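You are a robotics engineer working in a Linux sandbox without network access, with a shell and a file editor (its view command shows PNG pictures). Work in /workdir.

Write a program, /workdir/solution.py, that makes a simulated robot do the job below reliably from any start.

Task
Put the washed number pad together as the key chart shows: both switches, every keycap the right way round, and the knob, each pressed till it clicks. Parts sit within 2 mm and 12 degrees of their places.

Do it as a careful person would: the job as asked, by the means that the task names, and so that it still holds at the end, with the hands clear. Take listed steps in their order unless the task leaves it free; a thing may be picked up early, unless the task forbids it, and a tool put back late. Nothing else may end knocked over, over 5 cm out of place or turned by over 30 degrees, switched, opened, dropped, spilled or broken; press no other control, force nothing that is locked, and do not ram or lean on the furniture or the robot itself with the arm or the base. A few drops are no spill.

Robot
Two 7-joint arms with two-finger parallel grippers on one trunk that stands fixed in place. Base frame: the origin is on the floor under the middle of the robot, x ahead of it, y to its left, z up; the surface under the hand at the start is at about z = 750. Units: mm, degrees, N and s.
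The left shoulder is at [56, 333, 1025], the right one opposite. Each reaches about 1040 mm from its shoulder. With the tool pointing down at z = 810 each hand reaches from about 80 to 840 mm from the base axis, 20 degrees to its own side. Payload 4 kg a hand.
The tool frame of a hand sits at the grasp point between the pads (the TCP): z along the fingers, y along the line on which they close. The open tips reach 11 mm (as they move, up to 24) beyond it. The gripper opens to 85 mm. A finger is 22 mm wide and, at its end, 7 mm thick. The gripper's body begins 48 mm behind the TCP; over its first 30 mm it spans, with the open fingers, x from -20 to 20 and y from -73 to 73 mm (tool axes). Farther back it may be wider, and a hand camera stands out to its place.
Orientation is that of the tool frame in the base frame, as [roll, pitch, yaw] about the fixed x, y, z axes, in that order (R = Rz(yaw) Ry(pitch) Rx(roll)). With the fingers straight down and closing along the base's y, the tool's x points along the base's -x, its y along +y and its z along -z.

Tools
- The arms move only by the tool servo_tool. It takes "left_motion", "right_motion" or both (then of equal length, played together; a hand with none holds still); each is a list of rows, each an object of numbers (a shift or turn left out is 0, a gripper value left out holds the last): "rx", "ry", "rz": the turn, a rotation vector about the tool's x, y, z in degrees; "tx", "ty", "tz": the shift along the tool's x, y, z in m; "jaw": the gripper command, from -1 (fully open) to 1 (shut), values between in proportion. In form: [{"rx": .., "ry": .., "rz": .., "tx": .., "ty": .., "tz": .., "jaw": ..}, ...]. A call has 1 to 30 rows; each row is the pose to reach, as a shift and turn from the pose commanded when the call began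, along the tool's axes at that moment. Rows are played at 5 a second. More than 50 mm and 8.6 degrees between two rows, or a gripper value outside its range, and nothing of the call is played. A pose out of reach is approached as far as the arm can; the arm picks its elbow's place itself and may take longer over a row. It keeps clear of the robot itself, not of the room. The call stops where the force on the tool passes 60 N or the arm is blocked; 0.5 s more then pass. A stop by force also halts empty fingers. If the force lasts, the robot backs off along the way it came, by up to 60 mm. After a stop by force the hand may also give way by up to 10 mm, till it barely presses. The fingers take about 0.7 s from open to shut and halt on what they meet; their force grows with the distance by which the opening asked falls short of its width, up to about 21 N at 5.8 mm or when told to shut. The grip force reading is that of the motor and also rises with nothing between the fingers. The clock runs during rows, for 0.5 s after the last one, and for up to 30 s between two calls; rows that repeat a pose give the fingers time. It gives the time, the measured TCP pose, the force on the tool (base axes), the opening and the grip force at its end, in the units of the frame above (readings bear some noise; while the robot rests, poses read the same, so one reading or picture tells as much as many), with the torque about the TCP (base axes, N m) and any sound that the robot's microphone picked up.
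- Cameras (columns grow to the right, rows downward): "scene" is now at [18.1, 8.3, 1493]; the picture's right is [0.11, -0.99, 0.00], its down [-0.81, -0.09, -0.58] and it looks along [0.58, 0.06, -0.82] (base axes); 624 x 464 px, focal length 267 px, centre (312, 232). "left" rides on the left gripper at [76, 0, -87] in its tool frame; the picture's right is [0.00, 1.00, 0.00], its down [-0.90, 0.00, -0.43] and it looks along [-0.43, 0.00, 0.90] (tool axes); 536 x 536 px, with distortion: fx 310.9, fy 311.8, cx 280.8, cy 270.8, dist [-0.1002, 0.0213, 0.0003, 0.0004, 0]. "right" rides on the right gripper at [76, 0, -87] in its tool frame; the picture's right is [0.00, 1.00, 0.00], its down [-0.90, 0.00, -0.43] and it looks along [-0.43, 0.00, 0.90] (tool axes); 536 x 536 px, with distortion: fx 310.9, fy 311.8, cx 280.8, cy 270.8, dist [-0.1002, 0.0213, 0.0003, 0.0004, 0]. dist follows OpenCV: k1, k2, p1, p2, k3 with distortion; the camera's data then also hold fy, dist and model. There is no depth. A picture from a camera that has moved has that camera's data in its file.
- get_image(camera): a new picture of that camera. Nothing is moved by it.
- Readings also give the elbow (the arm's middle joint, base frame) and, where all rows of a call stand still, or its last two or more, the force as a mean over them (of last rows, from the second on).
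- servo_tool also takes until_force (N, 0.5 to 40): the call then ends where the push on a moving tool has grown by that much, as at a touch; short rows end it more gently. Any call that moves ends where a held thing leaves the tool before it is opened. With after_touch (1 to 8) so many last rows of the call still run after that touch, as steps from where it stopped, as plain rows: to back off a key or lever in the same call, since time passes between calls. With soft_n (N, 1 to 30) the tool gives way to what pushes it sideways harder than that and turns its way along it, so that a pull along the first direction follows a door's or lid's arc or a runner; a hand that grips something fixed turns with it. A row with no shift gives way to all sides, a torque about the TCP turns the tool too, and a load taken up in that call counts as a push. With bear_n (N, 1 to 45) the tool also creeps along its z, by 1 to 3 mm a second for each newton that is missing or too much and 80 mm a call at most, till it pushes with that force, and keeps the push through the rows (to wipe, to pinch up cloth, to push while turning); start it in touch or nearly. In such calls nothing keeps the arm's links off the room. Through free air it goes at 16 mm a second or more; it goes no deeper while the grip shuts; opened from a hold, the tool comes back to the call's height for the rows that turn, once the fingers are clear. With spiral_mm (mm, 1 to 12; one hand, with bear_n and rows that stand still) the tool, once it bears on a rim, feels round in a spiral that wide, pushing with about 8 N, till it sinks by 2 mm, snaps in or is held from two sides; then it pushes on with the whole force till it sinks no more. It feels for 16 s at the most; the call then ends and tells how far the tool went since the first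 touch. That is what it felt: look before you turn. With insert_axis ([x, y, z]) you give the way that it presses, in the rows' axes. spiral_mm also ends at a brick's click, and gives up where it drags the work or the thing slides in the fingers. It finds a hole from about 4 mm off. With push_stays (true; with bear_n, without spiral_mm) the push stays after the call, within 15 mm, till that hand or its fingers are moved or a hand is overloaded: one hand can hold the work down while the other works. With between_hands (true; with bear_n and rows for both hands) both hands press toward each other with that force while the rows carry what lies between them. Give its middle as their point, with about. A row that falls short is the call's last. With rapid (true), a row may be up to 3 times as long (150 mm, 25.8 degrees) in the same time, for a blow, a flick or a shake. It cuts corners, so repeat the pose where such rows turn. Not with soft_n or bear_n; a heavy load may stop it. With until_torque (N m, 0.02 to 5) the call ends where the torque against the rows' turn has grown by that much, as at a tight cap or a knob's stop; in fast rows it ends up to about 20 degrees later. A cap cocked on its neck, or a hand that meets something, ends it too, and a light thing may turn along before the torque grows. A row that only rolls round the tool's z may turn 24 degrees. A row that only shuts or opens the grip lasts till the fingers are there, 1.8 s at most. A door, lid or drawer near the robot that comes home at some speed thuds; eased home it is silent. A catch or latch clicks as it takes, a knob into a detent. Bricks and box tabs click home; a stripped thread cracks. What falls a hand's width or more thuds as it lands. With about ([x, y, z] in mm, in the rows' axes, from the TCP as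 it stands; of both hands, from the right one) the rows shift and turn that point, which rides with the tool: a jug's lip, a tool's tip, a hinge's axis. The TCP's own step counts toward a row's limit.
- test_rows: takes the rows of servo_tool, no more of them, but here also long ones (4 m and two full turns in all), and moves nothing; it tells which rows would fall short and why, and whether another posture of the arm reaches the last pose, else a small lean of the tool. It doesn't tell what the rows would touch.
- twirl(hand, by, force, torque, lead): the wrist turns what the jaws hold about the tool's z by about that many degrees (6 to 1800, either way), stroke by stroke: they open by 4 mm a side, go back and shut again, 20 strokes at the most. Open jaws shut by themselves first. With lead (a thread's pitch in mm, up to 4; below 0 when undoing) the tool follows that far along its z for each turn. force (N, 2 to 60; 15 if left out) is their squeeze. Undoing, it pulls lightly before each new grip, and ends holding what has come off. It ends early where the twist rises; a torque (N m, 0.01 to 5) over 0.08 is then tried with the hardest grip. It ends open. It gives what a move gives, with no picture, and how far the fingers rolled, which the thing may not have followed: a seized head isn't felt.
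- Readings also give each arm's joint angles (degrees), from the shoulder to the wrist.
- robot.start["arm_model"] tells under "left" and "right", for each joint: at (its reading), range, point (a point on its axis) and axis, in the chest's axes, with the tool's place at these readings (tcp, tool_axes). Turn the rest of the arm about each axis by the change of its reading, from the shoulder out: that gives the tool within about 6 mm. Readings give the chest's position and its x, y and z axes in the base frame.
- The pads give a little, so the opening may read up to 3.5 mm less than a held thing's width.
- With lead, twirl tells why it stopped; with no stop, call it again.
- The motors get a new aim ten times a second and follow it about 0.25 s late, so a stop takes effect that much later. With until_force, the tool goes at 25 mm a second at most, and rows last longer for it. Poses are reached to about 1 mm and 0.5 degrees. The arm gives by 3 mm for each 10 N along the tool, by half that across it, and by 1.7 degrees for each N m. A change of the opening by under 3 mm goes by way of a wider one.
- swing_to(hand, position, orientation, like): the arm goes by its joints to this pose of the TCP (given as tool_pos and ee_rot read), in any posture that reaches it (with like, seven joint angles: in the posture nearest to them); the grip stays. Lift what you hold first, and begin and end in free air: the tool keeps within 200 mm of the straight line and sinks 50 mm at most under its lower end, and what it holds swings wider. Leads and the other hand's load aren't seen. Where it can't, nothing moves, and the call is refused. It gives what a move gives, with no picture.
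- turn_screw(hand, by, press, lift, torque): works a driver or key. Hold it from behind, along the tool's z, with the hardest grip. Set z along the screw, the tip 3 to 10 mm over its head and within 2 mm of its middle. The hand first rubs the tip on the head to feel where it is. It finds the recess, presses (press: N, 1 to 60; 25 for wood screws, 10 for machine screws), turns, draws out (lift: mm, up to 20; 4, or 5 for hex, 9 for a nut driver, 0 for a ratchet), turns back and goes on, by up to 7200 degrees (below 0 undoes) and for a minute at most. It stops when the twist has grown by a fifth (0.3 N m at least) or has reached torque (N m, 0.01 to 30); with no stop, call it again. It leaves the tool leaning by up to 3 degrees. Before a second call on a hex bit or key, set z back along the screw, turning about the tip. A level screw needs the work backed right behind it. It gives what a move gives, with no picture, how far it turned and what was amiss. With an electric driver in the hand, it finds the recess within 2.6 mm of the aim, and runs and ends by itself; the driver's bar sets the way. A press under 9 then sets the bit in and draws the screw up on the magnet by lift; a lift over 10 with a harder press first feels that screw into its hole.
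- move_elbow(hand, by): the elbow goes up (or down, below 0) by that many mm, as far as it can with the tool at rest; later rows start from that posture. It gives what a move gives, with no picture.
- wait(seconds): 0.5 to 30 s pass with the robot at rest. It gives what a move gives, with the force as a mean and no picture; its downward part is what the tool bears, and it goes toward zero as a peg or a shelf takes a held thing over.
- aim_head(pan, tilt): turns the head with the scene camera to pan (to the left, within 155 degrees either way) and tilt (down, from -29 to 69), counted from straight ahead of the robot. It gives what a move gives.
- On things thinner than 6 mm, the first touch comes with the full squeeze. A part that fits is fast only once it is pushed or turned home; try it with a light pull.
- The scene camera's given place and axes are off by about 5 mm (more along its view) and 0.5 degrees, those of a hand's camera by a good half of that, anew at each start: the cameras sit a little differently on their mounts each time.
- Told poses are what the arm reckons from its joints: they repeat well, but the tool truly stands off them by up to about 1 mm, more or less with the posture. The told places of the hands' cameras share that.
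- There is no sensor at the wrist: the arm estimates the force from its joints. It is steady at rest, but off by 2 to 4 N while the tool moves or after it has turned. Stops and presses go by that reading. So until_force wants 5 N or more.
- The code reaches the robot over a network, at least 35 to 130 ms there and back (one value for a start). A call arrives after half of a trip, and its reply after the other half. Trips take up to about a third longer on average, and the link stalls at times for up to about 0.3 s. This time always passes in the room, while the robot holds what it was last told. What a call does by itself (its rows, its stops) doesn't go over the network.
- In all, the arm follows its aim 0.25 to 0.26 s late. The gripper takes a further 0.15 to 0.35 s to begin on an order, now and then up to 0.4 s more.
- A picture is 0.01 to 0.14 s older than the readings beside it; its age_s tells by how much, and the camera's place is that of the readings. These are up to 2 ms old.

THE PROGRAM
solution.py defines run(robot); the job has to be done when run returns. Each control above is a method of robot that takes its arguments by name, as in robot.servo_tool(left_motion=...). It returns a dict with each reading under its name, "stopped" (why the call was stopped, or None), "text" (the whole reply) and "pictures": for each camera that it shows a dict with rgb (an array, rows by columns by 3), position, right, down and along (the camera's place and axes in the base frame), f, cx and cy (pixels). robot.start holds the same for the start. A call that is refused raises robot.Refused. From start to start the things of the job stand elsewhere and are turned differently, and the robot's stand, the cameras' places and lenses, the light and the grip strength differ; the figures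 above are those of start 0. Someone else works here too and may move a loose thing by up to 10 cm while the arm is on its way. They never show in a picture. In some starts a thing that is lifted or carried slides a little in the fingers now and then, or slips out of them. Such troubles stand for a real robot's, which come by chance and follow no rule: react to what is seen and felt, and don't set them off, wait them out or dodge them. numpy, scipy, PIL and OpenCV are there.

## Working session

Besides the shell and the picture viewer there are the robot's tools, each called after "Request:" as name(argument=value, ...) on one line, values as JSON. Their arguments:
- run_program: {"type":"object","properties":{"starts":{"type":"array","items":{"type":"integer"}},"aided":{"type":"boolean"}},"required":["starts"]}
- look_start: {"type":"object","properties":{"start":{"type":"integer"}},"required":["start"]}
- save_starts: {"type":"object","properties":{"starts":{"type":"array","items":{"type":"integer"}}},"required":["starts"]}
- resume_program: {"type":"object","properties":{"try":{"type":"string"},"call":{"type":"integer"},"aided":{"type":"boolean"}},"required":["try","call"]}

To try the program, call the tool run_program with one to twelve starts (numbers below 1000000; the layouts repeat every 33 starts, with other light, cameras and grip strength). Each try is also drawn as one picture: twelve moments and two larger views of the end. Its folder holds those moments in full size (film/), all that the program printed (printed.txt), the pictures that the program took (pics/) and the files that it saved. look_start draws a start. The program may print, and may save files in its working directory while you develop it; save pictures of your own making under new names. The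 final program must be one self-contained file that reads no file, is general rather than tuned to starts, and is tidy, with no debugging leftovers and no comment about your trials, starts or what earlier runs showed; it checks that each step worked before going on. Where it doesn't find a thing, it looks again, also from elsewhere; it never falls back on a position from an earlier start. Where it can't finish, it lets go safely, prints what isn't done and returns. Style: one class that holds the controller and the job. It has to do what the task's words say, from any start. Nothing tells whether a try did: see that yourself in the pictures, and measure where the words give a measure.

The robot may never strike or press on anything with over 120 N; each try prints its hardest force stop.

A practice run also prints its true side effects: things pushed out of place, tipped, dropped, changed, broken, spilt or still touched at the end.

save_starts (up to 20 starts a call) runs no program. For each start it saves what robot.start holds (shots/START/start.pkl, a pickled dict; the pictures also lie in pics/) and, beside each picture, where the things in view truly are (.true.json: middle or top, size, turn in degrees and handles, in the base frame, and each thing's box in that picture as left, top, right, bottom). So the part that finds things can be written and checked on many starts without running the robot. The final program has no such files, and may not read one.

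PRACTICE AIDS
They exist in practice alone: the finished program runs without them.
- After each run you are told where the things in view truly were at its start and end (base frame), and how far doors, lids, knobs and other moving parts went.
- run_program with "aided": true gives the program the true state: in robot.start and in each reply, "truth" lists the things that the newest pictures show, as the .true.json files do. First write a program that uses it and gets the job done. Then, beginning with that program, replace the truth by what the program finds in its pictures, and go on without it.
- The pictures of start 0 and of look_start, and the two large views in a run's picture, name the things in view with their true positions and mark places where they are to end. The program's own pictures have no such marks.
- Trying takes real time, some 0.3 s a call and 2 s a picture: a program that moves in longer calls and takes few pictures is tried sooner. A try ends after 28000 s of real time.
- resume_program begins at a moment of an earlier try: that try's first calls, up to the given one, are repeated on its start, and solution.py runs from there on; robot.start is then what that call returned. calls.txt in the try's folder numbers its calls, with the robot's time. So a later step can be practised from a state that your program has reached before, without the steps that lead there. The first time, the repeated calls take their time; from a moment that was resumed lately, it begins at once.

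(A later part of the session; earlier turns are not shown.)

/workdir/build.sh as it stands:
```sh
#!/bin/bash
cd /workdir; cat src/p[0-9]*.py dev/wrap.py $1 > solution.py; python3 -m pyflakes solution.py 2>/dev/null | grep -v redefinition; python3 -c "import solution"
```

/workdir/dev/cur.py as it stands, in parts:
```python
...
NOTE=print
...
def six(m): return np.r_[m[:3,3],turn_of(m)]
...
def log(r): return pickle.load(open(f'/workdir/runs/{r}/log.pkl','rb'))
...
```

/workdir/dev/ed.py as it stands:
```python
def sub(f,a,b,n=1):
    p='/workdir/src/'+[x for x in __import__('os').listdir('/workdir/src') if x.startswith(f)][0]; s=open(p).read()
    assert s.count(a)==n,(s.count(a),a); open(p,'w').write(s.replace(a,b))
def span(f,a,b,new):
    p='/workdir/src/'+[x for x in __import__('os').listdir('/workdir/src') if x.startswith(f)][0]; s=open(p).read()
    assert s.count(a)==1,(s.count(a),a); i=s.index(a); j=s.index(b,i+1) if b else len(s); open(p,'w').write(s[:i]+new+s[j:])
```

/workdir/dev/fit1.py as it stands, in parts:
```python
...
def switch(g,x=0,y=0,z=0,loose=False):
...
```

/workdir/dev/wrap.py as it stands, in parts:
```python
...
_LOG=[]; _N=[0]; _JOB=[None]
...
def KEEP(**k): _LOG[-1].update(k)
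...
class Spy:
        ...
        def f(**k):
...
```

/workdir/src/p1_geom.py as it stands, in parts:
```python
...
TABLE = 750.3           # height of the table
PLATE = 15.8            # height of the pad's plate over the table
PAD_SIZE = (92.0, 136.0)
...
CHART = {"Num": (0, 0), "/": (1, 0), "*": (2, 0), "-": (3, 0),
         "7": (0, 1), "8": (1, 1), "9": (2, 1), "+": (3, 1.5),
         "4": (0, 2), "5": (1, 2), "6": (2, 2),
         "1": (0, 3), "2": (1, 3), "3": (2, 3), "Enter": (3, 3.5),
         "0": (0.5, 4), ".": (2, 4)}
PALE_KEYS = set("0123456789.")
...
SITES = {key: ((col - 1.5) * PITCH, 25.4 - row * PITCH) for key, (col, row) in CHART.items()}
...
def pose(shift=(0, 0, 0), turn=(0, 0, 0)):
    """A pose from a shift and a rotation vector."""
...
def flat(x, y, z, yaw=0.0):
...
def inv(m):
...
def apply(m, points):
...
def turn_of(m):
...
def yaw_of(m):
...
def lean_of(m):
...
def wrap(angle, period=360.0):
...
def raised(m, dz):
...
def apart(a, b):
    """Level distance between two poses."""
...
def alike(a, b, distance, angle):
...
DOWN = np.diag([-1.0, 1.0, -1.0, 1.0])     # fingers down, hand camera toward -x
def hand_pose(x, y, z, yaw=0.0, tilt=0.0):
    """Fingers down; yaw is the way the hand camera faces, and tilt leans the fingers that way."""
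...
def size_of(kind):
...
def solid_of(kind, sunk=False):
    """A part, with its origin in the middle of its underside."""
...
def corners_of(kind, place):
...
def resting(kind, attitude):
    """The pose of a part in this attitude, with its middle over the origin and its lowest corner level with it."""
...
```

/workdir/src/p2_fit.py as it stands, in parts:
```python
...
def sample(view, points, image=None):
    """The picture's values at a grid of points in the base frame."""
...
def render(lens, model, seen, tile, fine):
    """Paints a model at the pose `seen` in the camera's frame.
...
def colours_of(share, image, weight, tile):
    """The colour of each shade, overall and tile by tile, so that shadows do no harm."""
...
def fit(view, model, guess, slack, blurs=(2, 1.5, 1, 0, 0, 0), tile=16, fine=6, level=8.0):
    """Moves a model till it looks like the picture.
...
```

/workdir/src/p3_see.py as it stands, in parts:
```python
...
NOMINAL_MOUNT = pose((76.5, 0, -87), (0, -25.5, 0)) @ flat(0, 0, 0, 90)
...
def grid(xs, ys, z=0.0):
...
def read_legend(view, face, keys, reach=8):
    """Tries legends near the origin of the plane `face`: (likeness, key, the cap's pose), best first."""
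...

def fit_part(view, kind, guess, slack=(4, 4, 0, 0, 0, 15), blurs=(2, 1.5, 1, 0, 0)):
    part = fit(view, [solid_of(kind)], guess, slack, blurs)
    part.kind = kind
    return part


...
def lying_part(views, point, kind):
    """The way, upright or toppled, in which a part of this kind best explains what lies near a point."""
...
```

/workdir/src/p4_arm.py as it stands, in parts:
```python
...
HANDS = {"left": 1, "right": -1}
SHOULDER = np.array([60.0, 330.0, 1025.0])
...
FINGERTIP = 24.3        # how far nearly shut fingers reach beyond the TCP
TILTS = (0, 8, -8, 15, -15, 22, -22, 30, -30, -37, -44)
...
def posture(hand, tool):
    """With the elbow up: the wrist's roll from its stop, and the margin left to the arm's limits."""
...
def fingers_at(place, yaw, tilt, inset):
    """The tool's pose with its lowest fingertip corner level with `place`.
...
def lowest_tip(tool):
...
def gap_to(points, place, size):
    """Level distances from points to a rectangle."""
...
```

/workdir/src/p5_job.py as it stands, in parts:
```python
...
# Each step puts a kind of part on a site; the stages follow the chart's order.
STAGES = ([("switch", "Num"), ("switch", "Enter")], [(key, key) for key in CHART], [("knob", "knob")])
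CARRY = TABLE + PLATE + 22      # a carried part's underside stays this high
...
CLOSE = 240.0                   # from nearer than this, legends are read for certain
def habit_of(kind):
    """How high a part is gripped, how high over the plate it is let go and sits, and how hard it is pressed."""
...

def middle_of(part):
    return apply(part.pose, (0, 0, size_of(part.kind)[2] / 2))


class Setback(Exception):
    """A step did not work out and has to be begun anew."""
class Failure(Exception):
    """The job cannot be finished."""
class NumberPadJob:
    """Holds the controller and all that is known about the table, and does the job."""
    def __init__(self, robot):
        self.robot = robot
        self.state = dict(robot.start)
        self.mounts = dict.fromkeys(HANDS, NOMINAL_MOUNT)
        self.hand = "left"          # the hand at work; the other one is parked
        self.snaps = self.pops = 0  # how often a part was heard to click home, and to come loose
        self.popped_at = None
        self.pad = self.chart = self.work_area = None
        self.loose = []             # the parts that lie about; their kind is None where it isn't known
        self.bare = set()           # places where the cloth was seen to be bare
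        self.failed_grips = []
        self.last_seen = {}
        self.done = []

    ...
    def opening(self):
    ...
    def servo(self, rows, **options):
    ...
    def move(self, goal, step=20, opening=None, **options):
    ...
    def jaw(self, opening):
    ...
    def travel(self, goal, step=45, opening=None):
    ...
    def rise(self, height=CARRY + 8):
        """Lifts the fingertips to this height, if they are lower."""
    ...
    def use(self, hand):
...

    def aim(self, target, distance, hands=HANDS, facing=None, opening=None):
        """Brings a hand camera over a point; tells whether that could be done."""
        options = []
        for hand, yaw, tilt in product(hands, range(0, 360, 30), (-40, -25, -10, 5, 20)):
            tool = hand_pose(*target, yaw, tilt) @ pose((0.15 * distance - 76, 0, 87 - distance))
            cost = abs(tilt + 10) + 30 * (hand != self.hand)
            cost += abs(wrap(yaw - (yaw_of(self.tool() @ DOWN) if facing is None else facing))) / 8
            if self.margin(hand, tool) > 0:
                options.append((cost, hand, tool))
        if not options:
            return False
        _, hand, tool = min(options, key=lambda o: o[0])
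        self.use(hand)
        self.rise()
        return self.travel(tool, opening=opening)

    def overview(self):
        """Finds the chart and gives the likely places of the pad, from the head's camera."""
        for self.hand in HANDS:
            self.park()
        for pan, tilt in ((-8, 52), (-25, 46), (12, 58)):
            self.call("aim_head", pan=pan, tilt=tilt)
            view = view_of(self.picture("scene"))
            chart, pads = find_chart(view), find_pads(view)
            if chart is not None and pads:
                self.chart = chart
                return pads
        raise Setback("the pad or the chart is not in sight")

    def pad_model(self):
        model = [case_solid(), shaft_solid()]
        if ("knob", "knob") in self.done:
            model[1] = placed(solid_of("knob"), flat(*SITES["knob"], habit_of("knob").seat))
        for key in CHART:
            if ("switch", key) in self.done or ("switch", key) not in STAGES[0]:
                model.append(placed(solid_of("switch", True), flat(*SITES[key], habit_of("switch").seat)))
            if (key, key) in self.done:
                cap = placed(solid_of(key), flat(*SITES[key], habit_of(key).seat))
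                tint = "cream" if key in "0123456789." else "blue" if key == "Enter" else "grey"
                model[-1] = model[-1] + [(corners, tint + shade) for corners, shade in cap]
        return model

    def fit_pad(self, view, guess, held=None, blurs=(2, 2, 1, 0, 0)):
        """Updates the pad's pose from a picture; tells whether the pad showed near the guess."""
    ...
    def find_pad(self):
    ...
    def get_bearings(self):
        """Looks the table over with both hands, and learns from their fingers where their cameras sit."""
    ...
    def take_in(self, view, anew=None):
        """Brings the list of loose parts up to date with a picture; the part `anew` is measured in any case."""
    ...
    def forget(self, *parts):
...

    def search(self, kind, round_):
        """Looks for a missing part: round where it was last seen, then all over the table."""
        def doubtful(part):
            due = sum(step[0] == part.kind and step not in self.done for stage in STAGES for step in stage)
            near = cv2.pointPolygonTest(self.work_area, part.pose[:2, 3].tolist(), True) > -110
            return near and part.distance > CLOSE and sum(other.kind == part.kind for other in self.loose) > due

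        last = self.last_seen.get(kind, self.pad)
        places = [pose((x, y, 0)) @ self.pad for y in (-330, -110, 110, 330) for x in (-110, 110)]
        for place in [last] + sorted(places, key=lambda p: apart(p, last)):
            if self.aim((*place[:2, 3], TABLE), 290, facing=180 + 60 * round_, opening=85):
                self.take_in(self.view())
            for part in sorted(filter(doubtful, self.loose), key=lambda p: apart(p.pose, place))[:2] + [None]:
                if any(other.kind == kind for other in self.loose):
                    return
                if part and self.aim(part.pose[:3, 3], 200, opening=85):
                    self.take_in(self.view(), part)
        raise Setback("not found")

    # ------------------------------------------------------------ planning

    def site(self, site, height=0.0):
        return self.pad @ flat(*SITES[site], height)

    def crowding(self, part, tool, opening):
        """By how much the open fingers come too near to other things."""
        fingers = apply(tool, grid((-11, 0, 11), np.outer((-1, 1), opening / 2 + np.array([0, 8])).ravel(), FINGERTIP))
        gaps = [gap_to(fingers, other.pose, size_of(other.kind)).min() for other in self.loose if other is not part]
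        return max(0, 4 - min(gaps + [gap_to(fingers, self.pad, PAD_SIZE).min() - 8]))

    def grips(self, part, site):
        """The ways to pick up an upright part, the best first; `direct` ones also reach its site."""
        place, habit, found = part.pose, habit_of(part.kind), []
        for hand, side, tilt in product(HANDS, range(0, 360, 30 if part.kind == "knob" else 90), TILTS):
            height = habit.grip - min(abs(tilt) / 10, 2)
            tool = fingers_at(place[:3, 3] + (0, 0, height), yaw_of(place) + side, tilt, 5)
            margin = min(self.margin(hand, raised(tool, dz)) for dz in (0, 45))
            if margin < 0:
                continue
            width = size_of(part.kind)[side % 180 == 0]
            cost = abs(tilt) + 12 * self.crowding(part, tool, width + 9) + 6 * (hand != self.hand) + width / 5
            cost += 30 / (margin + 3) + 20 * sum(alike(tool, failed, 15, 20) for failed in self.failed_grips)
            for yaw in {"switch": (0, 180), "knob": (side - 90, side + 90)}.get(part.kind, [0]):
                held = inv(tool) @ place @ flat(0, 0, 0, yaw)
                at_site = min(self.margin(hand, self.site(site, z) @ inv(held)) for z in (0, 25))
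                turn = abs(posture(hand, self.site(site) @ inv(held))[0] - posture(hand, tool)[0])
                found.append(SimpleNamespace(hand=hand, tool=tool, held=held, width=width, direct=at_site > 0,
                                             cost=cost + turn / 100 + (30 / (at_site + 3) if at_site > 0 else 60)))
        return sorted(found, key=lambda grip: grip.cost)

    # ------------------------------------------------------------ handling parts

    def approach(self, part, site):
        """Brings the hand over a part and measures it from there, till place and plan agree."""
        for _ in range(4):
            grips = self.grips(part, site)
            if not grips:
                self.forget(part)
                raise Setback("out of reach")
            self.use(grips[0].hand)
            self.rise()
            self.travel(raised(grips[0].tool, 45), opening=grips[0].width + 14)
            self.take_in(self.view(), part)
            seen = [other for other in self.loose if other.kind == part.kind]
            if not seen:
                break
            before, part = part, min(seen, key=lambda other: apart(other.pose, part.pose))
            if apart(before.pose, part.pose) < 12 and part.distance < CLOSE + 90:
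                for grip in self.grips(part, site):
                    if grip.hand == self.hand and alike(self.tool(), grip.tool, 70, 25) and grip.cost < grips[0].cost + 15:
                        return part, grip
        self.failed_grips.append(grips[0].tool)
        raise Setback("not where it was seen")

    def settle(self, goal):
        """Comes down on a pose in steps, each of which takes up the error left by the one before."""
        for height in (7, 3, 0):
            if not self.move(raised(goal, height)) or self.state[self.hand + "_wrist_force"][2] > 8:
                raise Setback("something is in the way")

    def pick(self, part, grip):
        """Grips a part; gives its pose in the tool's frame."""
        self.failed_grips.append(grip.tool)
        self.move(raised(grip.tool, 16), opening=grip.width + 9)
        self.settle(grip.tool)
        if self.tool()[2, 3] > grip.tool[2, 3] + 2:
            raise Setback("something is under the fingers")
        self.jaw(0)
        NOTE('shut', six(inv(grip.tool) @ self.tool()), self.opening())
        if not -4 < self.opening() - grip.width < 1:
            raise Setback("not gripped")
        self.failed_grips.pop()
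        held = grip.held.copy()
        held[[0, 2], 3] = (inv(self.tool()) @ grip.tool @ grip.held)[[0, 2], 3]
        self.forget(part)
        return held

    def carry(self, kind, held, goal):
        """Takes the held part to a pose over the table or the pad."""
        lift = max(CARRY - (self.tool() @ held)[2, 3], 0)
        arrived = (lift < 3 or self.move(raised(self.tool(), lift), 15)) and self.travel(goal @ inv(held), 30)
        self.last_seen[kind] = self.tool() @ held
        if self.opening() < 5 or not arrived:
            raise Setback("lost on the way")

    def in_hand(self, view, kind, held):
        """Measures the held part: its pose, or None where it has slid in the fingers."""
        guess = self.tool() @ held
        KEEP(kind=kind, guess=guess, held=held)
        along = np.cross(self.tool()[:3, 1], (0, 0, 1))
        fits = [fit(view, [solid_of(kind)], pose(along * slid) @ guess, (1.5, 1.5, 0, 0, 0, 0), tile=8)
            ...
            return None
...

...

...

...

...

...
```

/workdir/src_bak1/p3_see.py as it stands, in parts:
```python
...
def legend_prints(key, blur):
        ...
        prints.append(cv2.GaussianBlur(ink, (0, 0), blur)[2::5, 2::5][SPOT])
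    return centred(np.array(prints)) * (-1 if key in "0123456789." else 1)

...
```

```bash
cd /workdir/dev; python3 - <<'E'
from ed import *
span('p5','    def aim(self','    def overview(self','''    def aim(self, target, distance, hands=HANDS, facing=None, opening=None, slant=(0, 0)):
        """Brings a hand camera over a point, or beside it by `slant` times its height; tells whether it could."""
        options, ahead = [], distance * (0.4 if any(slant) else 0.15)
        for hand, yaw, tilt in product(hands, range(0, 360, 30), (-40, -25, -10, 3, 20)):
            tool = hand_pose(*target, yaw, tilt) @ pose((ahead, 0, -distance) - NOMINAL_MOUNT[:3, 3])
            eye = (tool @ NOMINAL_MOUNT)[:3, 3] - target
            cost = 90 * np.linalg.norm(eye[:2] / eye[2] - slant) + 30 * (hand != self.hand)
            cost += abs(wrap(yaw - (yaw_of(self.tool() @ DOWN) if facing is None else facing))) / 8 * (not any(slant))
            if self.margin(hand, tool) > 0:
                options.append((cost, hand, tool))
        if not options:
            return False
        _, hand, tool = min(options, key=lambda o: o[0])
        self.use(hand)
        self.rise()
        return self.travel(tool, opening=opening)

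    def side_views(self, target, distance):
        for slant in ((-0.25, 0.4), (-0.25, -0.4))[::HANDS[self.hand]]:
            if self.aim(target, distance, opening=85, slant=slant):
                yield self.view()

''')
sub('p5','''if key in "0123456789." else''','''if key in PALE_KEYS else''')
sub('p5','''STAGES = ([("switch", "Num"), ("switch", "Enter")], [(key, key) for key in CHART], [("knob", "knob")])''',
'''# The new switches and their neighbours get their caps first, while there is room to take them off again.
SWITCH_STEPS = [("switch", "Num"), ("switch", "Enter")]
STAGES = [SWITCH_STEPS] + [[(kind, kind) for kind in kinds.split()]
                           for kinds in ("Num Enter", "7 3 .", "/ +", "* - 8 9 4 5 6 1 2 0", "knob")]''')
sub('p5','not in STAGES[0]','not in SWITCH_STEPS')
sub('p5','''def middle_of(part):''','''def top_of(kind):
    return habit_of(kind).seat + size_of(kind)[2]


def middle_of(part):''')
span('p5','    def search(self',None,'''    # ------------------------------------------------------------ planning

    def site(self, site, height=0.0):
        return self.pad @ flat(*SITES[site], height)

    def boxes_round(self, place):
        """The pad, what stands on it and the other loose parts near a place, as (pose of the top, size)."""
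        kinds = {site: site if (site, site) in self.done else "switch" for site in SITES}
        boxes = [(self.site(site, top_of(kind)), size_of(kind)) for site, kind in kinds.items()]
        boxes += [(raised(part.pose, 18), size_of(part.kind)) for part in self.loose if apart(part.pose, place) > 1]
        return [box for box in boxes if apart(box[0], place) < 70] + [(self.pad, np.add(PAD_SIZE, 12))]

    def grips(self, part, site, skews=(0,)):
        """The ways to pick up an upright part, the best first; `direct` ones also reach its site."""
        place, habit, boxes, found = part.pose, habit_of(part.kind), self.boxes_round(part.pose), []
        sides = range(0, 360, 30 if part.kind == "knob" else 90)
        for hand, side, skew, tilt in product(HANDS, sides, skews, TILTS):
            height = habit.grip - min(abs(tilt) / 10, 2)
            tool = fingers_at(place[:3, 3] + (0, 0, height), yaw_of(place) + side + skew, tilt, 5)
            margin = self.margin(hand, tool, 45)
            if margin < 0:
                continue
            width = np.ptp(corners_of(part.kind, inv(tool) @ place)[:, 1])
            cost = self.cost(hand, tool, margin, room_for(tool, width, width + 9, boxes)) + abs(tilt) + width / 5
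            for yaw in {"switch": (0, 180), "knob": (side - 90, side + 90)}.get(part.kind, [0]):
                held = inv(tool) @ place @ flat(0, 0, 0, yaw)
                at_site = -1 if skew else self.margin(hand, self.site(site) @ inv(held), 25)
                turn = abs(posture(hand, self.site(site) @ inv(held))[0] - posture(hand, tool)[0])
                found.append(SimpleNamespace(hand=hand, tool=tool, held=held, width=width, slack=4 + abs(skew) / 3,
                                             direct=at_site > 0,
                                             cost=cost + turn / 100 + (30 / (at_site + 3) if at_site > 0 else 60)))
        if skews == (0,) and not any(grip.cost < 110 for grip in found):
            found += self.grips(part, site, (15, -15, 30, -30, 45))
        return sorted(found, key=lambda grip: grip.cost)

    def rolling_grips(self, part):
        """The ways to pick up a toppled part, each with the attitude into which it can then be rolled."""
        middle, found = flat(*middle_of(part)[:2], TABLE + 2), []
        level_axis = min(part.pose[:3, :2].T, key=lambda axis: abs(axis[2]))
        heading, boxes = np.degrees(np.arctan2(level_axis[1], level_axis[0])), self.boxes_round(middle)
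        for hand, side, tilt in product(HANDS, range(0, 360, 30), TILTS):
            tool = fingers_at(middle[:3, 3], heading + side, tilt, 5)
            held, margin = inv(tool) @ part.pose, self.margin(hand, tool, 45)
            if margin < 0:
                continue
            width, rolls = np.ptp(corners_of(part.kind, held)[:, 1]), side % 90 == 0 and abs(held[1, 2]) < 0.3
            attitude = min((hand_pose(0, 0, 0, 0, end) @ held for end in (TILTS if rolls else [tilt])), key=lean_of)
            cost = self.cost(hand, tool, margin, room_for(tool, width, width + 12, boxes)) + 20 * (side % 90 > 0)
            found.append(SimpleNamespace(hand=hand, tool=tool, held=held, width=width + 3, slack=width - 4,
                                         attitude=attitude, cost=cost + lean_of(attitude) - lean_of(part.pose) + 90))
        return sorted(found, key=lambda grip: grip.cost)

    def pad_grips(self, kind, place, seated):
        """The ways to take a part off the pad, with the fingertips as low as the things round it allow."""
        boxes, size, found = self.boxes_round(place), size_of(kind), []
        for hand, side, tilt in product(HANDS, range(0, 360, 90 if seated else 45), TILTS):
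            width, slack = (size[side % 180 == 0], 4) if seated else (max(size) + 10, max(size) + 4)
            for height, shift in product([11.2] if seated else (3, 11.2, 17.3), (0, 4, -4)):
                tip = flat(*place[:2, 3], self.pad[2, 3] + height, yaw_of(self.pad))
                tool = fingers_at(apply(tip @ flat(0, 0, 0, side), (shift, 0, 0)), yaw_of(tip) + side, tilt, 5)
                margin = self.margin(hand, tool, 45)
                if margin > 0 and room_for(tool, 16 if not seated else width, width + 9, boxes) > 0.5:
                    found.append(SimpleNamespace(hand=hand, tool=tool, held=inv(tool) @ raised(tip, -5.2),
                                                 width=width, slack=slack,
                                                 cost=self.cost(hand, tool, margin) + abs(tilt) + abs(shift) + 5 * height))
        return sorted(found, key=lambda grip: grip.cost)

    def cost(self, hand, tool, margin, room=np.inf):
        """What speaks against a grip: a change of hands, little margin, little room, and having failed before."""
        failures = sum(alike(tool, failed, 15, 20) for failed in self.failed_grips)
        return 6 * (hand != self.hand) + 30 / (margin + 3) + 12 * max(0, 4 - room) + 20 * failures

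    # ------------------------------------------------------------ handling parts

    def hover(self, grips):
        """Brings a hand over the best of these grips."""
        if not grips:
            raise Setback("out of reach")
        self.use(grips[0].hand)
        self.rise()
        if not self.travel(raised(grips[0].tool, 45), opening=grips[0].width + 14):
            self.failed_grips.append(grips[0].tool)
            raise Setback("the hand does not get there")
        return grips[0]

    def approach(self, part, site):
        """Brings the hand over an upright part and measures it from there, till place and plan agree."""
        for _ in range(4):
            planned = self.hover(self.grips(part, site))
            self.take_in(self.view(), part)
            seen = [other for other in self.loose if other.kind == part.kind]
            if not seen:
                break
            before, part = part, min(seen, key=lambda other: apart(other.pose, part.pose))
            if apart(before.pose, part.pose) < 12 and part.distance < CLOSE + 90:
                for grip in self.grips(part, site):
                    if grip.hand == self.hand and alike(self.tool(), grip.tool, 70, 25) and grip.cost < planned.cost + 15:
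                        return part, grip
        self.failed_grips.append(planned.tool)
        raise Setback("not where it was seen")

    def settle(self, goal):
        """Comes down on a pose in steps, each of which takes up the error left by the one before."""
        unloaded = self.state[self.hand + "_wrist_force"][2]
        for height in (7, 3, 0):
            if not self.move(raised(goal, height)) or self.state[self.hand + "_wrist_force"][2] > unloaded + 6:
                raise Setback("something is in the way")

    def pick(self, grip):
        """Grips a part; gives its pose in the tool's frame."""
        self.failed_grips.append(grip.tool)
        self.move(raised(grip.tool, 16), opening=grip.width + 9)
        self.settle(grip.tool)
        if self.tool()[2, 3] > grip.tool[2, 3] + 2:
            raise Setback("something is under the fingers")
        self.jaw(0)
        NOTE('shut', six(inv(grip.tool) @ self.tool()), self.opening())
        if not max(grip.width - grip.slack, 5) < self.opening() < grip.width + 1:
            raise Setback("not gripped")
        self.failed_grips.pop()
        held = grip.held.copy()
        held[[0, 2], 3] = (inv(self.tool()) @ grip.tool @ grip.held)[[0, 2], 3]
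        return held

    def carry(self, kind, held, goal):
        """Takes the held part to a pose over the table or the pad."""
        lift = CARRY - corners_of(kind, self.tool() @ held)[:, 2].min()
        arrived = (lift < 3 or self.move(raised(self.tool(), lift), 15)) and self.travel(goal @ inv(held), 30)
        self.last_seen[kind] = self.tool() @ held
        if self.opening() < 5 or not arrived:
            raise Setback("lost on the way")

    def in_hand(self, view, kind, held):
        """Measures the held part: its pose, or None where it has slid in the fingers."""
        guess = self.tool() @ held
        KEEP(kind=kind, guess=guess, held=held)
        along = np.cross(self.tool()[:3, 1], (0, 0, 1))
        fits = [fit(view, [solid_of(kind)], pose(along * slid) @ guess, (1.5, 1.5, 0, 0, 0, 0), tile=8)
                for slid in ([0] if kind in CHART else range(-8, 9, 2))]
        part = min(fits, key=lambda f: f.misfit + 0.1 * (apart(f.pose, guess) > 1.5))
        NOTE('held', kind, six(inv(guess) @ part.pose)[:2], part.misfit, self.opening())
        if apart(part.pose, guess) > 1.7 or kind in CHART and not shows_cap(view, kind, guess):
            return None
        return part.pose

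    def set_down(self, kind, held, site, attitude=np.eye(4)):
        """Puts the held part on a bare place of the table, where it is easy to take up again."""
        now, rest = self.tool() @ held, resting(kind, attitude)
        rest = raised(rest, max(0, 1.5 - lowest_tip(rest @ inv(held))))
        places = np.array([(*p, TABLE) for p in self.bare if cv2.pointPolygonTest(self.work_area, p, True) > 0])
        room = np.min([gap_to(places, self.pad, PAD_SIZE) - 10]
                      + [gap_to(places, part.pose, size_of(part.kind)) for part in self.loose], 0)
        far = np.linalg.norm(places - now[:3, 3], axis=1) + np.linalg.norm(places - self.pad[:3, 3], axis=1)
        far, options = far + 40 * np.maximum(42 - room, 0), []
        for _ in range(25):
            place = places[far.argmin()]
            for yaw in (0, 90, -90, 180):
                level = flat(*place, yaw_of(self.pad) + yaw)
                if self.margin(self.hand, level @ rest @ inv(held), 45) > 3:
                    part = SimpleNamespace(kind=kind, pose=level @ rest)
                    if lean_of(rest) < 45:
                        part.pose = flat(*place, yaw_of(part.pose))
                    grips = self.grips(part, site) if lean_of(rest) < 45 else self.rolling_grips(part)
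                    options += [(far.min() / 15 + grip.cost, level @ rest) for grip in grips[:1]]
            if any(cost < far.min() / 15 + 35 for cost, _ in options):
                break
            far[np.linalg.norm(places - place, axis=1) < 35] += 2000
        if not options:
            raise Setback("no bare place on the table")
        goal = min(options, key=lambda o: o[0])[1]
        NOTE('set down', kind, goal[:3, 3], lean_of(goal), len(options))
        self.carry(kind, held, raised(goal, max(CARRY, corners_of(kind, now)[:, 2].min()) - TABLE))
        self.move(raised(goal, 16) @ inv(held))
        self.move(goal @ inv(held), 3, until_force=7)
        self.jaw(self.opening() + 12)
        self.rise()

    def deliver(self, kind, held, site):
        """Takes the held part to its site and lets it go there; tells whether it did."""
        habit, width, just_found = habit_of(kind), self.opening(), False
        for _ in range(3):
            over = self.site(site, CARRY - TABLE - PLATE)
            if self.margin(self.hand, over @ inv(held)) < -3:
                return False
            self.carry(kind, held, over)
            view = self.view()
            seen = self.in_hand(view, kind, held)
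            if seen is None or abs(self.opening() - width) > 0.9:
                return False
            if not self.fit_pad(view, self.pad, SimpleNamespace(kind=kind, pose=seen)) and not just_found:
                self.find_pad()
                just_found = True
            elif apart(self.site(site), over) < 8:
                break
        else:
            return False
        held = inv(self.tool()) @ seen
        goal = self.site(site) @ inv(held)
        goal = raised(goal, habit.release or self.pad[2, 3] + top_of(kind) + 1.1 - lowest_tip(goal))
        if habit.release:
            self.settle(raised(goal, 3 if kind == "switch" else 7))
            self.move(goal, 2)
            NOTE('in', six(inv(self.site(site)) @ self.tool() @ held))
            if self.tool()[2, 3] > goal[2, 3] + 1.3:
                self.servo([{}] * 3, bear_n=8, spiral_mm=3)
        else:
            self.settle(goal)
            if self.in_hand(self.view(), kind, held) is None:
                return False
        NOTE('release', six(inv(self.site(site)) @ self.tool() @ held), self.opening())
        self.jaw(self.opening() + (3.5 if kind == "switch" else 6))
        return True

    def sits(self, view, key):
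        """Whether a keycap lies level and the right way round on its switch."""
        return shows_cap(view, key, self.site(key, habit_of(key).seat + 0.7))

    def press(self, kind, site, force):
        """Presses on the middle of a part with the shut fingers."""
        top, options = self.site(site, top_of(kind)), []
        for hand, side, tilt in product(HANDS, range(0, 360, 90), (0, 12, -12, 18, -18, 25, -25, -32)):
            tool = fingers_at(top[:3, 3], yaw_of(top) + side, tilt, 9.5)
            if self.margin(hand, tool, 20) > 0:
                turn = np.linalg.norm(turn_of(inv(self.tool()) @ tool))
                options.append((abs(tilt) + turn / 8 + 40 * (hand != self.hand), hand, tool))
        if not options:
            raise Setback("out of reach")
        _, hand, tool = min(options, key=lambda o: o[0])
        self.use(hand)
        # The arm gives way outward under a load, so it pushes a little toward its shoulder.
        inward = (SHOULDER * (1, HANDS[hand], 1) - tool[:3, 3]) * (1, 1, 0)
        way = 0.22 * inward / np.linalg.norm(inward) + (0, 0, -0.975)
        clear = self.pad[2, 3] + 25
        self.rise(clear if alike(self.tool(), tool, 45, 20) else CARRY + 8)
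        if not self.travel(raised(tool, clear - lowest_tip(tool)), 20, opening=0):
            raise Setback("the hand does not get there")
        self.move(pose(-way * (3.5 if kind in CHART else 6)) @ tool)
        if self.opening() > 3:
            self.jaw(0)
        start = self.tool()
        self.servo([{}] * 8, bear_n=force, insert_axis=(way @ start[:3, :3]).tolist())
        NOTE('pressed', kind, force, (self.tool() - tool)[:3, 3], self.state[self.hand + "_wrist_force"], self.snaps, self.pops)
        back = -way @ start[:3, :3] * (0.8 * force + 9) / 1000
        self.servo([dict(zip(("tx", "ty", "tz"), (back * share).tolist())) for share in (0.5, 1)])

    def seat(self, kind, site):
        """Presses a part that lies on its site till it has clicked."""
        for extra in (0, 6, 12):
            if self.snaps == self.snaps_counted:
                self.press(kind, site, habit_of(kind).force + extra)
        if self.snaps == self.snaps_counted:
            raise Setback("no click")
        self.done.append((kind, site))

    def mount_part(self, part, site):
        """One go at a step: it ends with the part seated, or put down where it is easier to take."""
        part, grip = self.approach(part, site)
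        NOTE('grip', part.kind, grip.hand, six(grip.tool @ DOWN), grip.direct, grip.cost, part.misfit)
        held, self.snaps_counted = self.pick(grip), self.snaps
        self.forget(part)
        if not (grip.direct and self.deliver(part.kind, held, site)):
            self.set_down(part.kind, held, site)
        elif part.kind not in CHART or self.sits(self.view(), part.kind):
            self.seat(part.kind, site)

    # ------------------------------------------------------------ setting things right

    def take_off_pad(self, kind, site, grips):
        held = self.pick(self.hover(grips))
        self.move(raised(self.tool(), 6), 2)
        self.rise(CARRY + 20)
        self.set_down(kind, held, site)

    def uncover(self, site):
        """Takes the keycap off a switch again, and first the later ones that leave the fingers no room."""
        while (site, site) in self.done:
            for key in (site, self.done[-1][1]):
                index = self.done.index((key, key))
                del self.done[index]
                if grips := self.pad_grips(key, self.site(key), True):
                    self.take_off_pad(key, key, grips)
                    break
                self.done.insert(index, (key, key))
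            else:
                raise Failure(f"the switch under {site} has come loose")

    def secure(self):
        """Where seated parts were heard to come loose, presses round that place till as many have clicked again."""
        def remoteness(step):
            kind, site = step
            distance = gap_to(self.popped_at[:3, 3], self.site(site), size_of(site))
            if kind != site and (site, site) in self.done:
                return 22 + 3 * max(distance, 0) + 80 * pressed.count(step)
            return (distance if distance > 0 else 8) + 40 * pressed.count(step)

        pressed = []
        for _ in range(45):
            if self.snaps - self.pops >= len(self.done):
                self.snaps_counted = self.snaps
                return
            kind, site = step = min(self.done, key=remoteness)
            if kind == "switch":
                self.uncover(site)
            pops = self.pops
            self.press(kind, site, habit_of(kind).force + 5 * min(pressed.count(step), 2))
            pressed = pressed + [step] if pops == self.pops else []
        raise Failure("a part has come loose and does not click again")

    def examine(self, spot, kind, site):
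        """Whether a spot on the table is this part; if it lies toppled, it is rolled toward its underside."""
        views, point = [], middle_of(spot)
        for view in self.side_views(point, 175):
            KEEP(spot=point, kind=kind)
            views.append(view)
            self.take_in(view, spot)
            if kind in CHART and any(part.kind == kind for part in self.loose):
                return True
        part = views and lying_part(views, point, kind)
        NOTE('examined', kind, point, part and (middle_of(part).round(1), round(lean_of(part.pose)), round(part.misfit, 2)))
        if not part or part.misfit > 0.4:
            return False
        self.forget(*(other for other in self.loose if apart(other.pose, spot.pose) < 14))
        if lean_of(part.pose) < 1:
            self.loose.append(part)
        else:
            grip = self.hover(self.rolling_grips(part))
            self.set_down(kind, self.pick(grip), site, grip.attitude)
        return True

    def stray_on_pad(self, views):
        """The place on the pad that looks least as it should, and how much so."""
        points = np.vstack([apply(self.pad, grid(np.arange(-46, 47, 2), np.arange(-68, 69, 2), z)) for z in (8, 14, 20, 26)])
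        score = np.min([sample(view, points, strangeness(view, self.pad_model(), self.pad)) for view in views], 0)
        return pose(points.reshape(-1, 3)[score.argmax()]), score.max()

    def let_go(self):
        """Opens the fingers and lifts them clear."""
        if 5 < self.opening() < 60:
            self.jaw(self.opening() + 6)
        self.rise()
''')
sub('p5','''        self.popped_at = None
''','''        self.snaps_counted = 0      # the clicks that are accounted for
        self.popped_at = None
''')
open('/workdir/src/p4_arm.py','a').write('''

def room_for(tool, shut, opening, boxes):
    """The level gap that is left between the fingers, as they move between two openings, and the boxes."""
    across = np.linspace(shut / 2, opening / 2 + 8, 4)
    fingers = apply(tool, [grid((-11, 0, 11), np.r_[across, -across], FINGERTIP - z) for z in (0, 12, 24)])
    return min(gap_to(fingers, top, size)[fingers[..., 2] < top[2, 3] + 0.5].min(initial=np.inf) for top, size in boxes)
''')
sub('p3','''def fit_part(''','''def shows_cap(view, key, place):
    """Whether this keycap is at this pose."""
    found = read_legend(view, place @ flat(0, 0, size_of(key)[2]), CHART, 3)
    likeness, _, seen = next(f for f in found if f[1] == key)
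    NOTE('legend', key, likeness, found[0][1], six(inv(place) @ seen)[[0, 1, 5]])
    return likeness > max(0.6, found[0][0] - 0.02) and alike(seen, place, 1.9, 12)


def fit_part(''')
open('/workdir/src/p3_see.py','a').write('''

def strangeness(view, model, place):
    """For each pixel, how unlike the model its surroundings are; light and shade count for little."""
    seen = inv(view.camera) @ place
    window, share, _ = render(view.lens, model, seen, 24, 3)
    image, share = cv2.GaussianBlur(view.rgb[window], (0, 0), 1.2), cv2.GaussianBlur(share, (0, 0), 1.5)
    weight = view.free[window] * np.clip(1 - 10 * share[..., :2].sum(2), 0, 1)
    ratio = np.log((image + 20) / (np.maximum(share @ colours_of(share, image, weight, 24)[0], 0) + 20))

    def mean(values):
        return cv2.GaussianBlur(values * weight[..., None], (0, 0), 4 * view.lens[0] / seen[2, 3])

    out, count = np.zeros(view.free.shape, np.float32), mean(np.ones_like(ratio)) + 0.1
    out[window] = (mean(ratio ** 2) / count - 0.8 * (mean(ratio) / count) ** 2).mean(2)
    return out
''')
E
cat > x4.py <<'E'
NAMES=dict(zip('lock divide times minus plus enter zero one two three four five six seven eight nine loose dot point'.split(),['Num','/','*','-','+','Enter']+list('0123456789')+['switch','.','.']))
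def kind_of(t): return NAMES.get(t['name'].split()[0],'knob' if 'knob' in t['name'] else None)
def true(job,kind,near):
    T=[t for t in _LOG[-1]['truth'] if kind_of(t)==kind]
    t=min(T,key=lambda t:np.hypot(*(t['centre'][:2]-near[:2])),default=None)
    NOTE('TRUE',kind,t and (t['centre'],t['yaw'],t['tilt'])); return t
def topple(job,part,site,h):
    o=[]
    for g in job.rolling_grips(part):
        if g.cost>=0 and abs(g.held[1,2])<0.3 and abs(g.held[1,:3]).max()>0.99:
            g.attitude=max((hand_pose(0,0,0,0,e)@g.held for e in TILTS),key=lean_of)
            g.cost=job.cost(g.hand,g.tool,job.margin(g.hand,g.tool,45),room_for(g.tool,g.width,g.width+9,job.boxes_round(pose(middle_of(part)))))-lean_of(g.attitude)+g.width/5; o.append(g)
    g=job.hover(sorted(o,key=lambda g:g.cost)); held=job.pick(g)
    job.forget(*(q for q in job.loose if np.hypot(*(middle_of(q)-middle_of(part))[:2])<14))
    job.set_down(part.kind,held,site,g.attitude)
def right(job,kind,site,again):
    for n in range(5):
        p=job.last_seen[kind][:3,3]; job.aim((*p[:2],TABLE),230,opening=85); job.take_in(job.view()); KEEP(lost=kind); true(job,kind,p)
        spot=min(job.loose,key=lambda q:np.hypot(*(q.pose[:2,3]-p[:2]))); NOTE('spot',spot.kind,spot.pose[:2,3])
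        if again and n==0:
            V=[]
            for v in job.side_views(middle_of(spot),175): V.append(v); KEEP(spot=middle_of(spot),kind=kind)
            q=lying_part(V,middle_of(spot),kind); job.forget(spot); topple(job,q,site,0); continue
        if spot.kind==kind and kind in CHART: return
        if not job.examine(spot,kind,site) or job.opening()>80: return
def EXPERIMENT(job):
    job.get_bearings(); rng=np.random.default_rng(int(job.pad[0,3]*10))
    K=['switch','knob',str(rng.choice(list('0+')+['Enter'])),str(rng.choice(list('/*-')+['Num'])),str(rng.choice(list('78945')))]
    for kind in rng.permutation(K)[:3].tolist():
        site='Num' if kind=='switch' else kind; NOTE('== topple',kind)
        try:
            part,_=job.approach(next(p for p in job.loose if p.kind==kind),site)
            topple(job,part,site,0); right(job,kind,site,rng.random()<0.5)
        except Exception as e: NOTE('SETBACK',repr(e),traceback.format_exc()[-300:] if not isinstance(e,Setback) else ''); job.let_go()
    def drop(kind):
        site='Num' if kind=='switch' else kind; NOTE('== drop',kind)
        part,grip=job.approach(next(p for p in job.loose if p.kind==kind),site); held=job.pick(grip); job.forget(part)
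        g=job.pad@flat(rng.uniform(-30,30),rng.uniform(-50,50),22) if grip.direct else None
        job.carry(kind,held,g); job.jaw(40)
        for n in range(3):
            V=[]
            for v in job.side_views(job.pad[:3,3],220): V.append(v); job.fit_pad(v,job.pad); KEEP(stray=kind,pad=job.pad)
            t=true(job,kind,g[:3,3]); p,s=job.stray_on_pad(V); NOTE('stray',p[:3,3],float(s))
            if t and t['centre'][2]<765: return
            try: job.take_off_pad(kind,site,job.pad_grips(kind,pose(t['centre']+rng.uniform(-2,2,3)) if t else p,False)); break
            except Setback as e: NOTE('SETBACK',e); job.let_go()
        right(job,kind,site,False)
    plan=[('d','switch'),('m','5'),('m','6'),('m','2'),('m','3'),('d',str(rng.choice(list('/*-+')))),('m','8'),('m','9'),('d',str(rng.choice(list('741')))),('d',str(rng.choice(['knob','Num','+'])))]
    for what,kind in plan:
        try: drop(kind) if what=='d' else job.mount_part(next(p for p in job.loose if p.kind==kind),kind)
        except RuntimeError: raise
        except Exception as e: NOTE('SETBACK',repr(e),traceback.format_exc()[-300:] if not isinstance(e,Setback) else ''); job.let_go()
E
cd ..; printf '\n\ndef run(robot):\n    NumberPadJob(robot).run()\n' > src/p9_run.py; ./build.sh dev/x4.py; cd dev; cat > t37.py <<'E'
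from t22 import *
C=pickle.load(open('top.pkl','rb'))
for e,p,k,t in C[::2]:
    t0=time.time(); q=lying_part([V(e)],p,k); print(k,t and t['tilt'],round(np.linalg.norm(V(e).camera[:3,3]-p)),middle_of(q),q.lean,q.pose[:3,2],round(q.misfit,2),round(time.time()-t0,1))
job=NumberPadJob(SimpleNamespace(start={})); job.pad=e['pad']; job.chart=e['chart']; job.done=e['done']
t0=time.time(); g=job.rolling_grips(q); print(len(g),g[0].cost,lean_of(g[0].attitude),time.time()-t0)
t0=time.time(); g=job.pad_grips('5',job.site('5'),False); print(len(g),g[0].cost,lowest_tip(g[0].tool),time.time()-t0)
E
python3 t37.py | tail -12
```

```text
1 98 164 [ 505.62 -269.67  758.59] 98 [ 0.98 -0.11 -0.14] 0.12 0.6
1 98 220 [ 505.91 -270.31  758.59] 98 [ 0.99 -0.04 -0.14] 0.22 0.5
1 98 293 [ 505.69 -269.42  758.59] 98 [ 0.99 -0.09 -0.14] 0.1 0.3
1 98 233 [ 505.09 -270.24  758.59] 98 [ 0.98 -0.13 -0.14] 0.27 0.4
1 98 240 [ 505.9  -269.34  758.59] 98 [ 0.99 -0.07 -0.14] 0.22 0.4
1 98 380 [ 506.32 -269.51  758.59] 98 [ 0.99 -0.05 -0.14] 0.05 0.3
1 98 291 [ 504.67 -269.52  758.59] 98 [ 0.97 -0.19 -0.14] 0.28 0.3
1 98 293 [ 505.   -269.54  758.59] 98 [ 0.99 -0.09 -0.14] 0.1 0.3
1 98 264 [ 505.53 -269.68  758.59] 98 [ 0.98 -0.12 -0.14] 0.16 0.4
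1 98 382 [ 505.78 -269.27  758.59] 98 [ 0.99 -0.07 -0.14] 0.06 0.3
127 31.7239545861637 32.00000290623405 0.06799888610839844
269 93.17469680305587 784.2530639140184 0.7340342998504639
```

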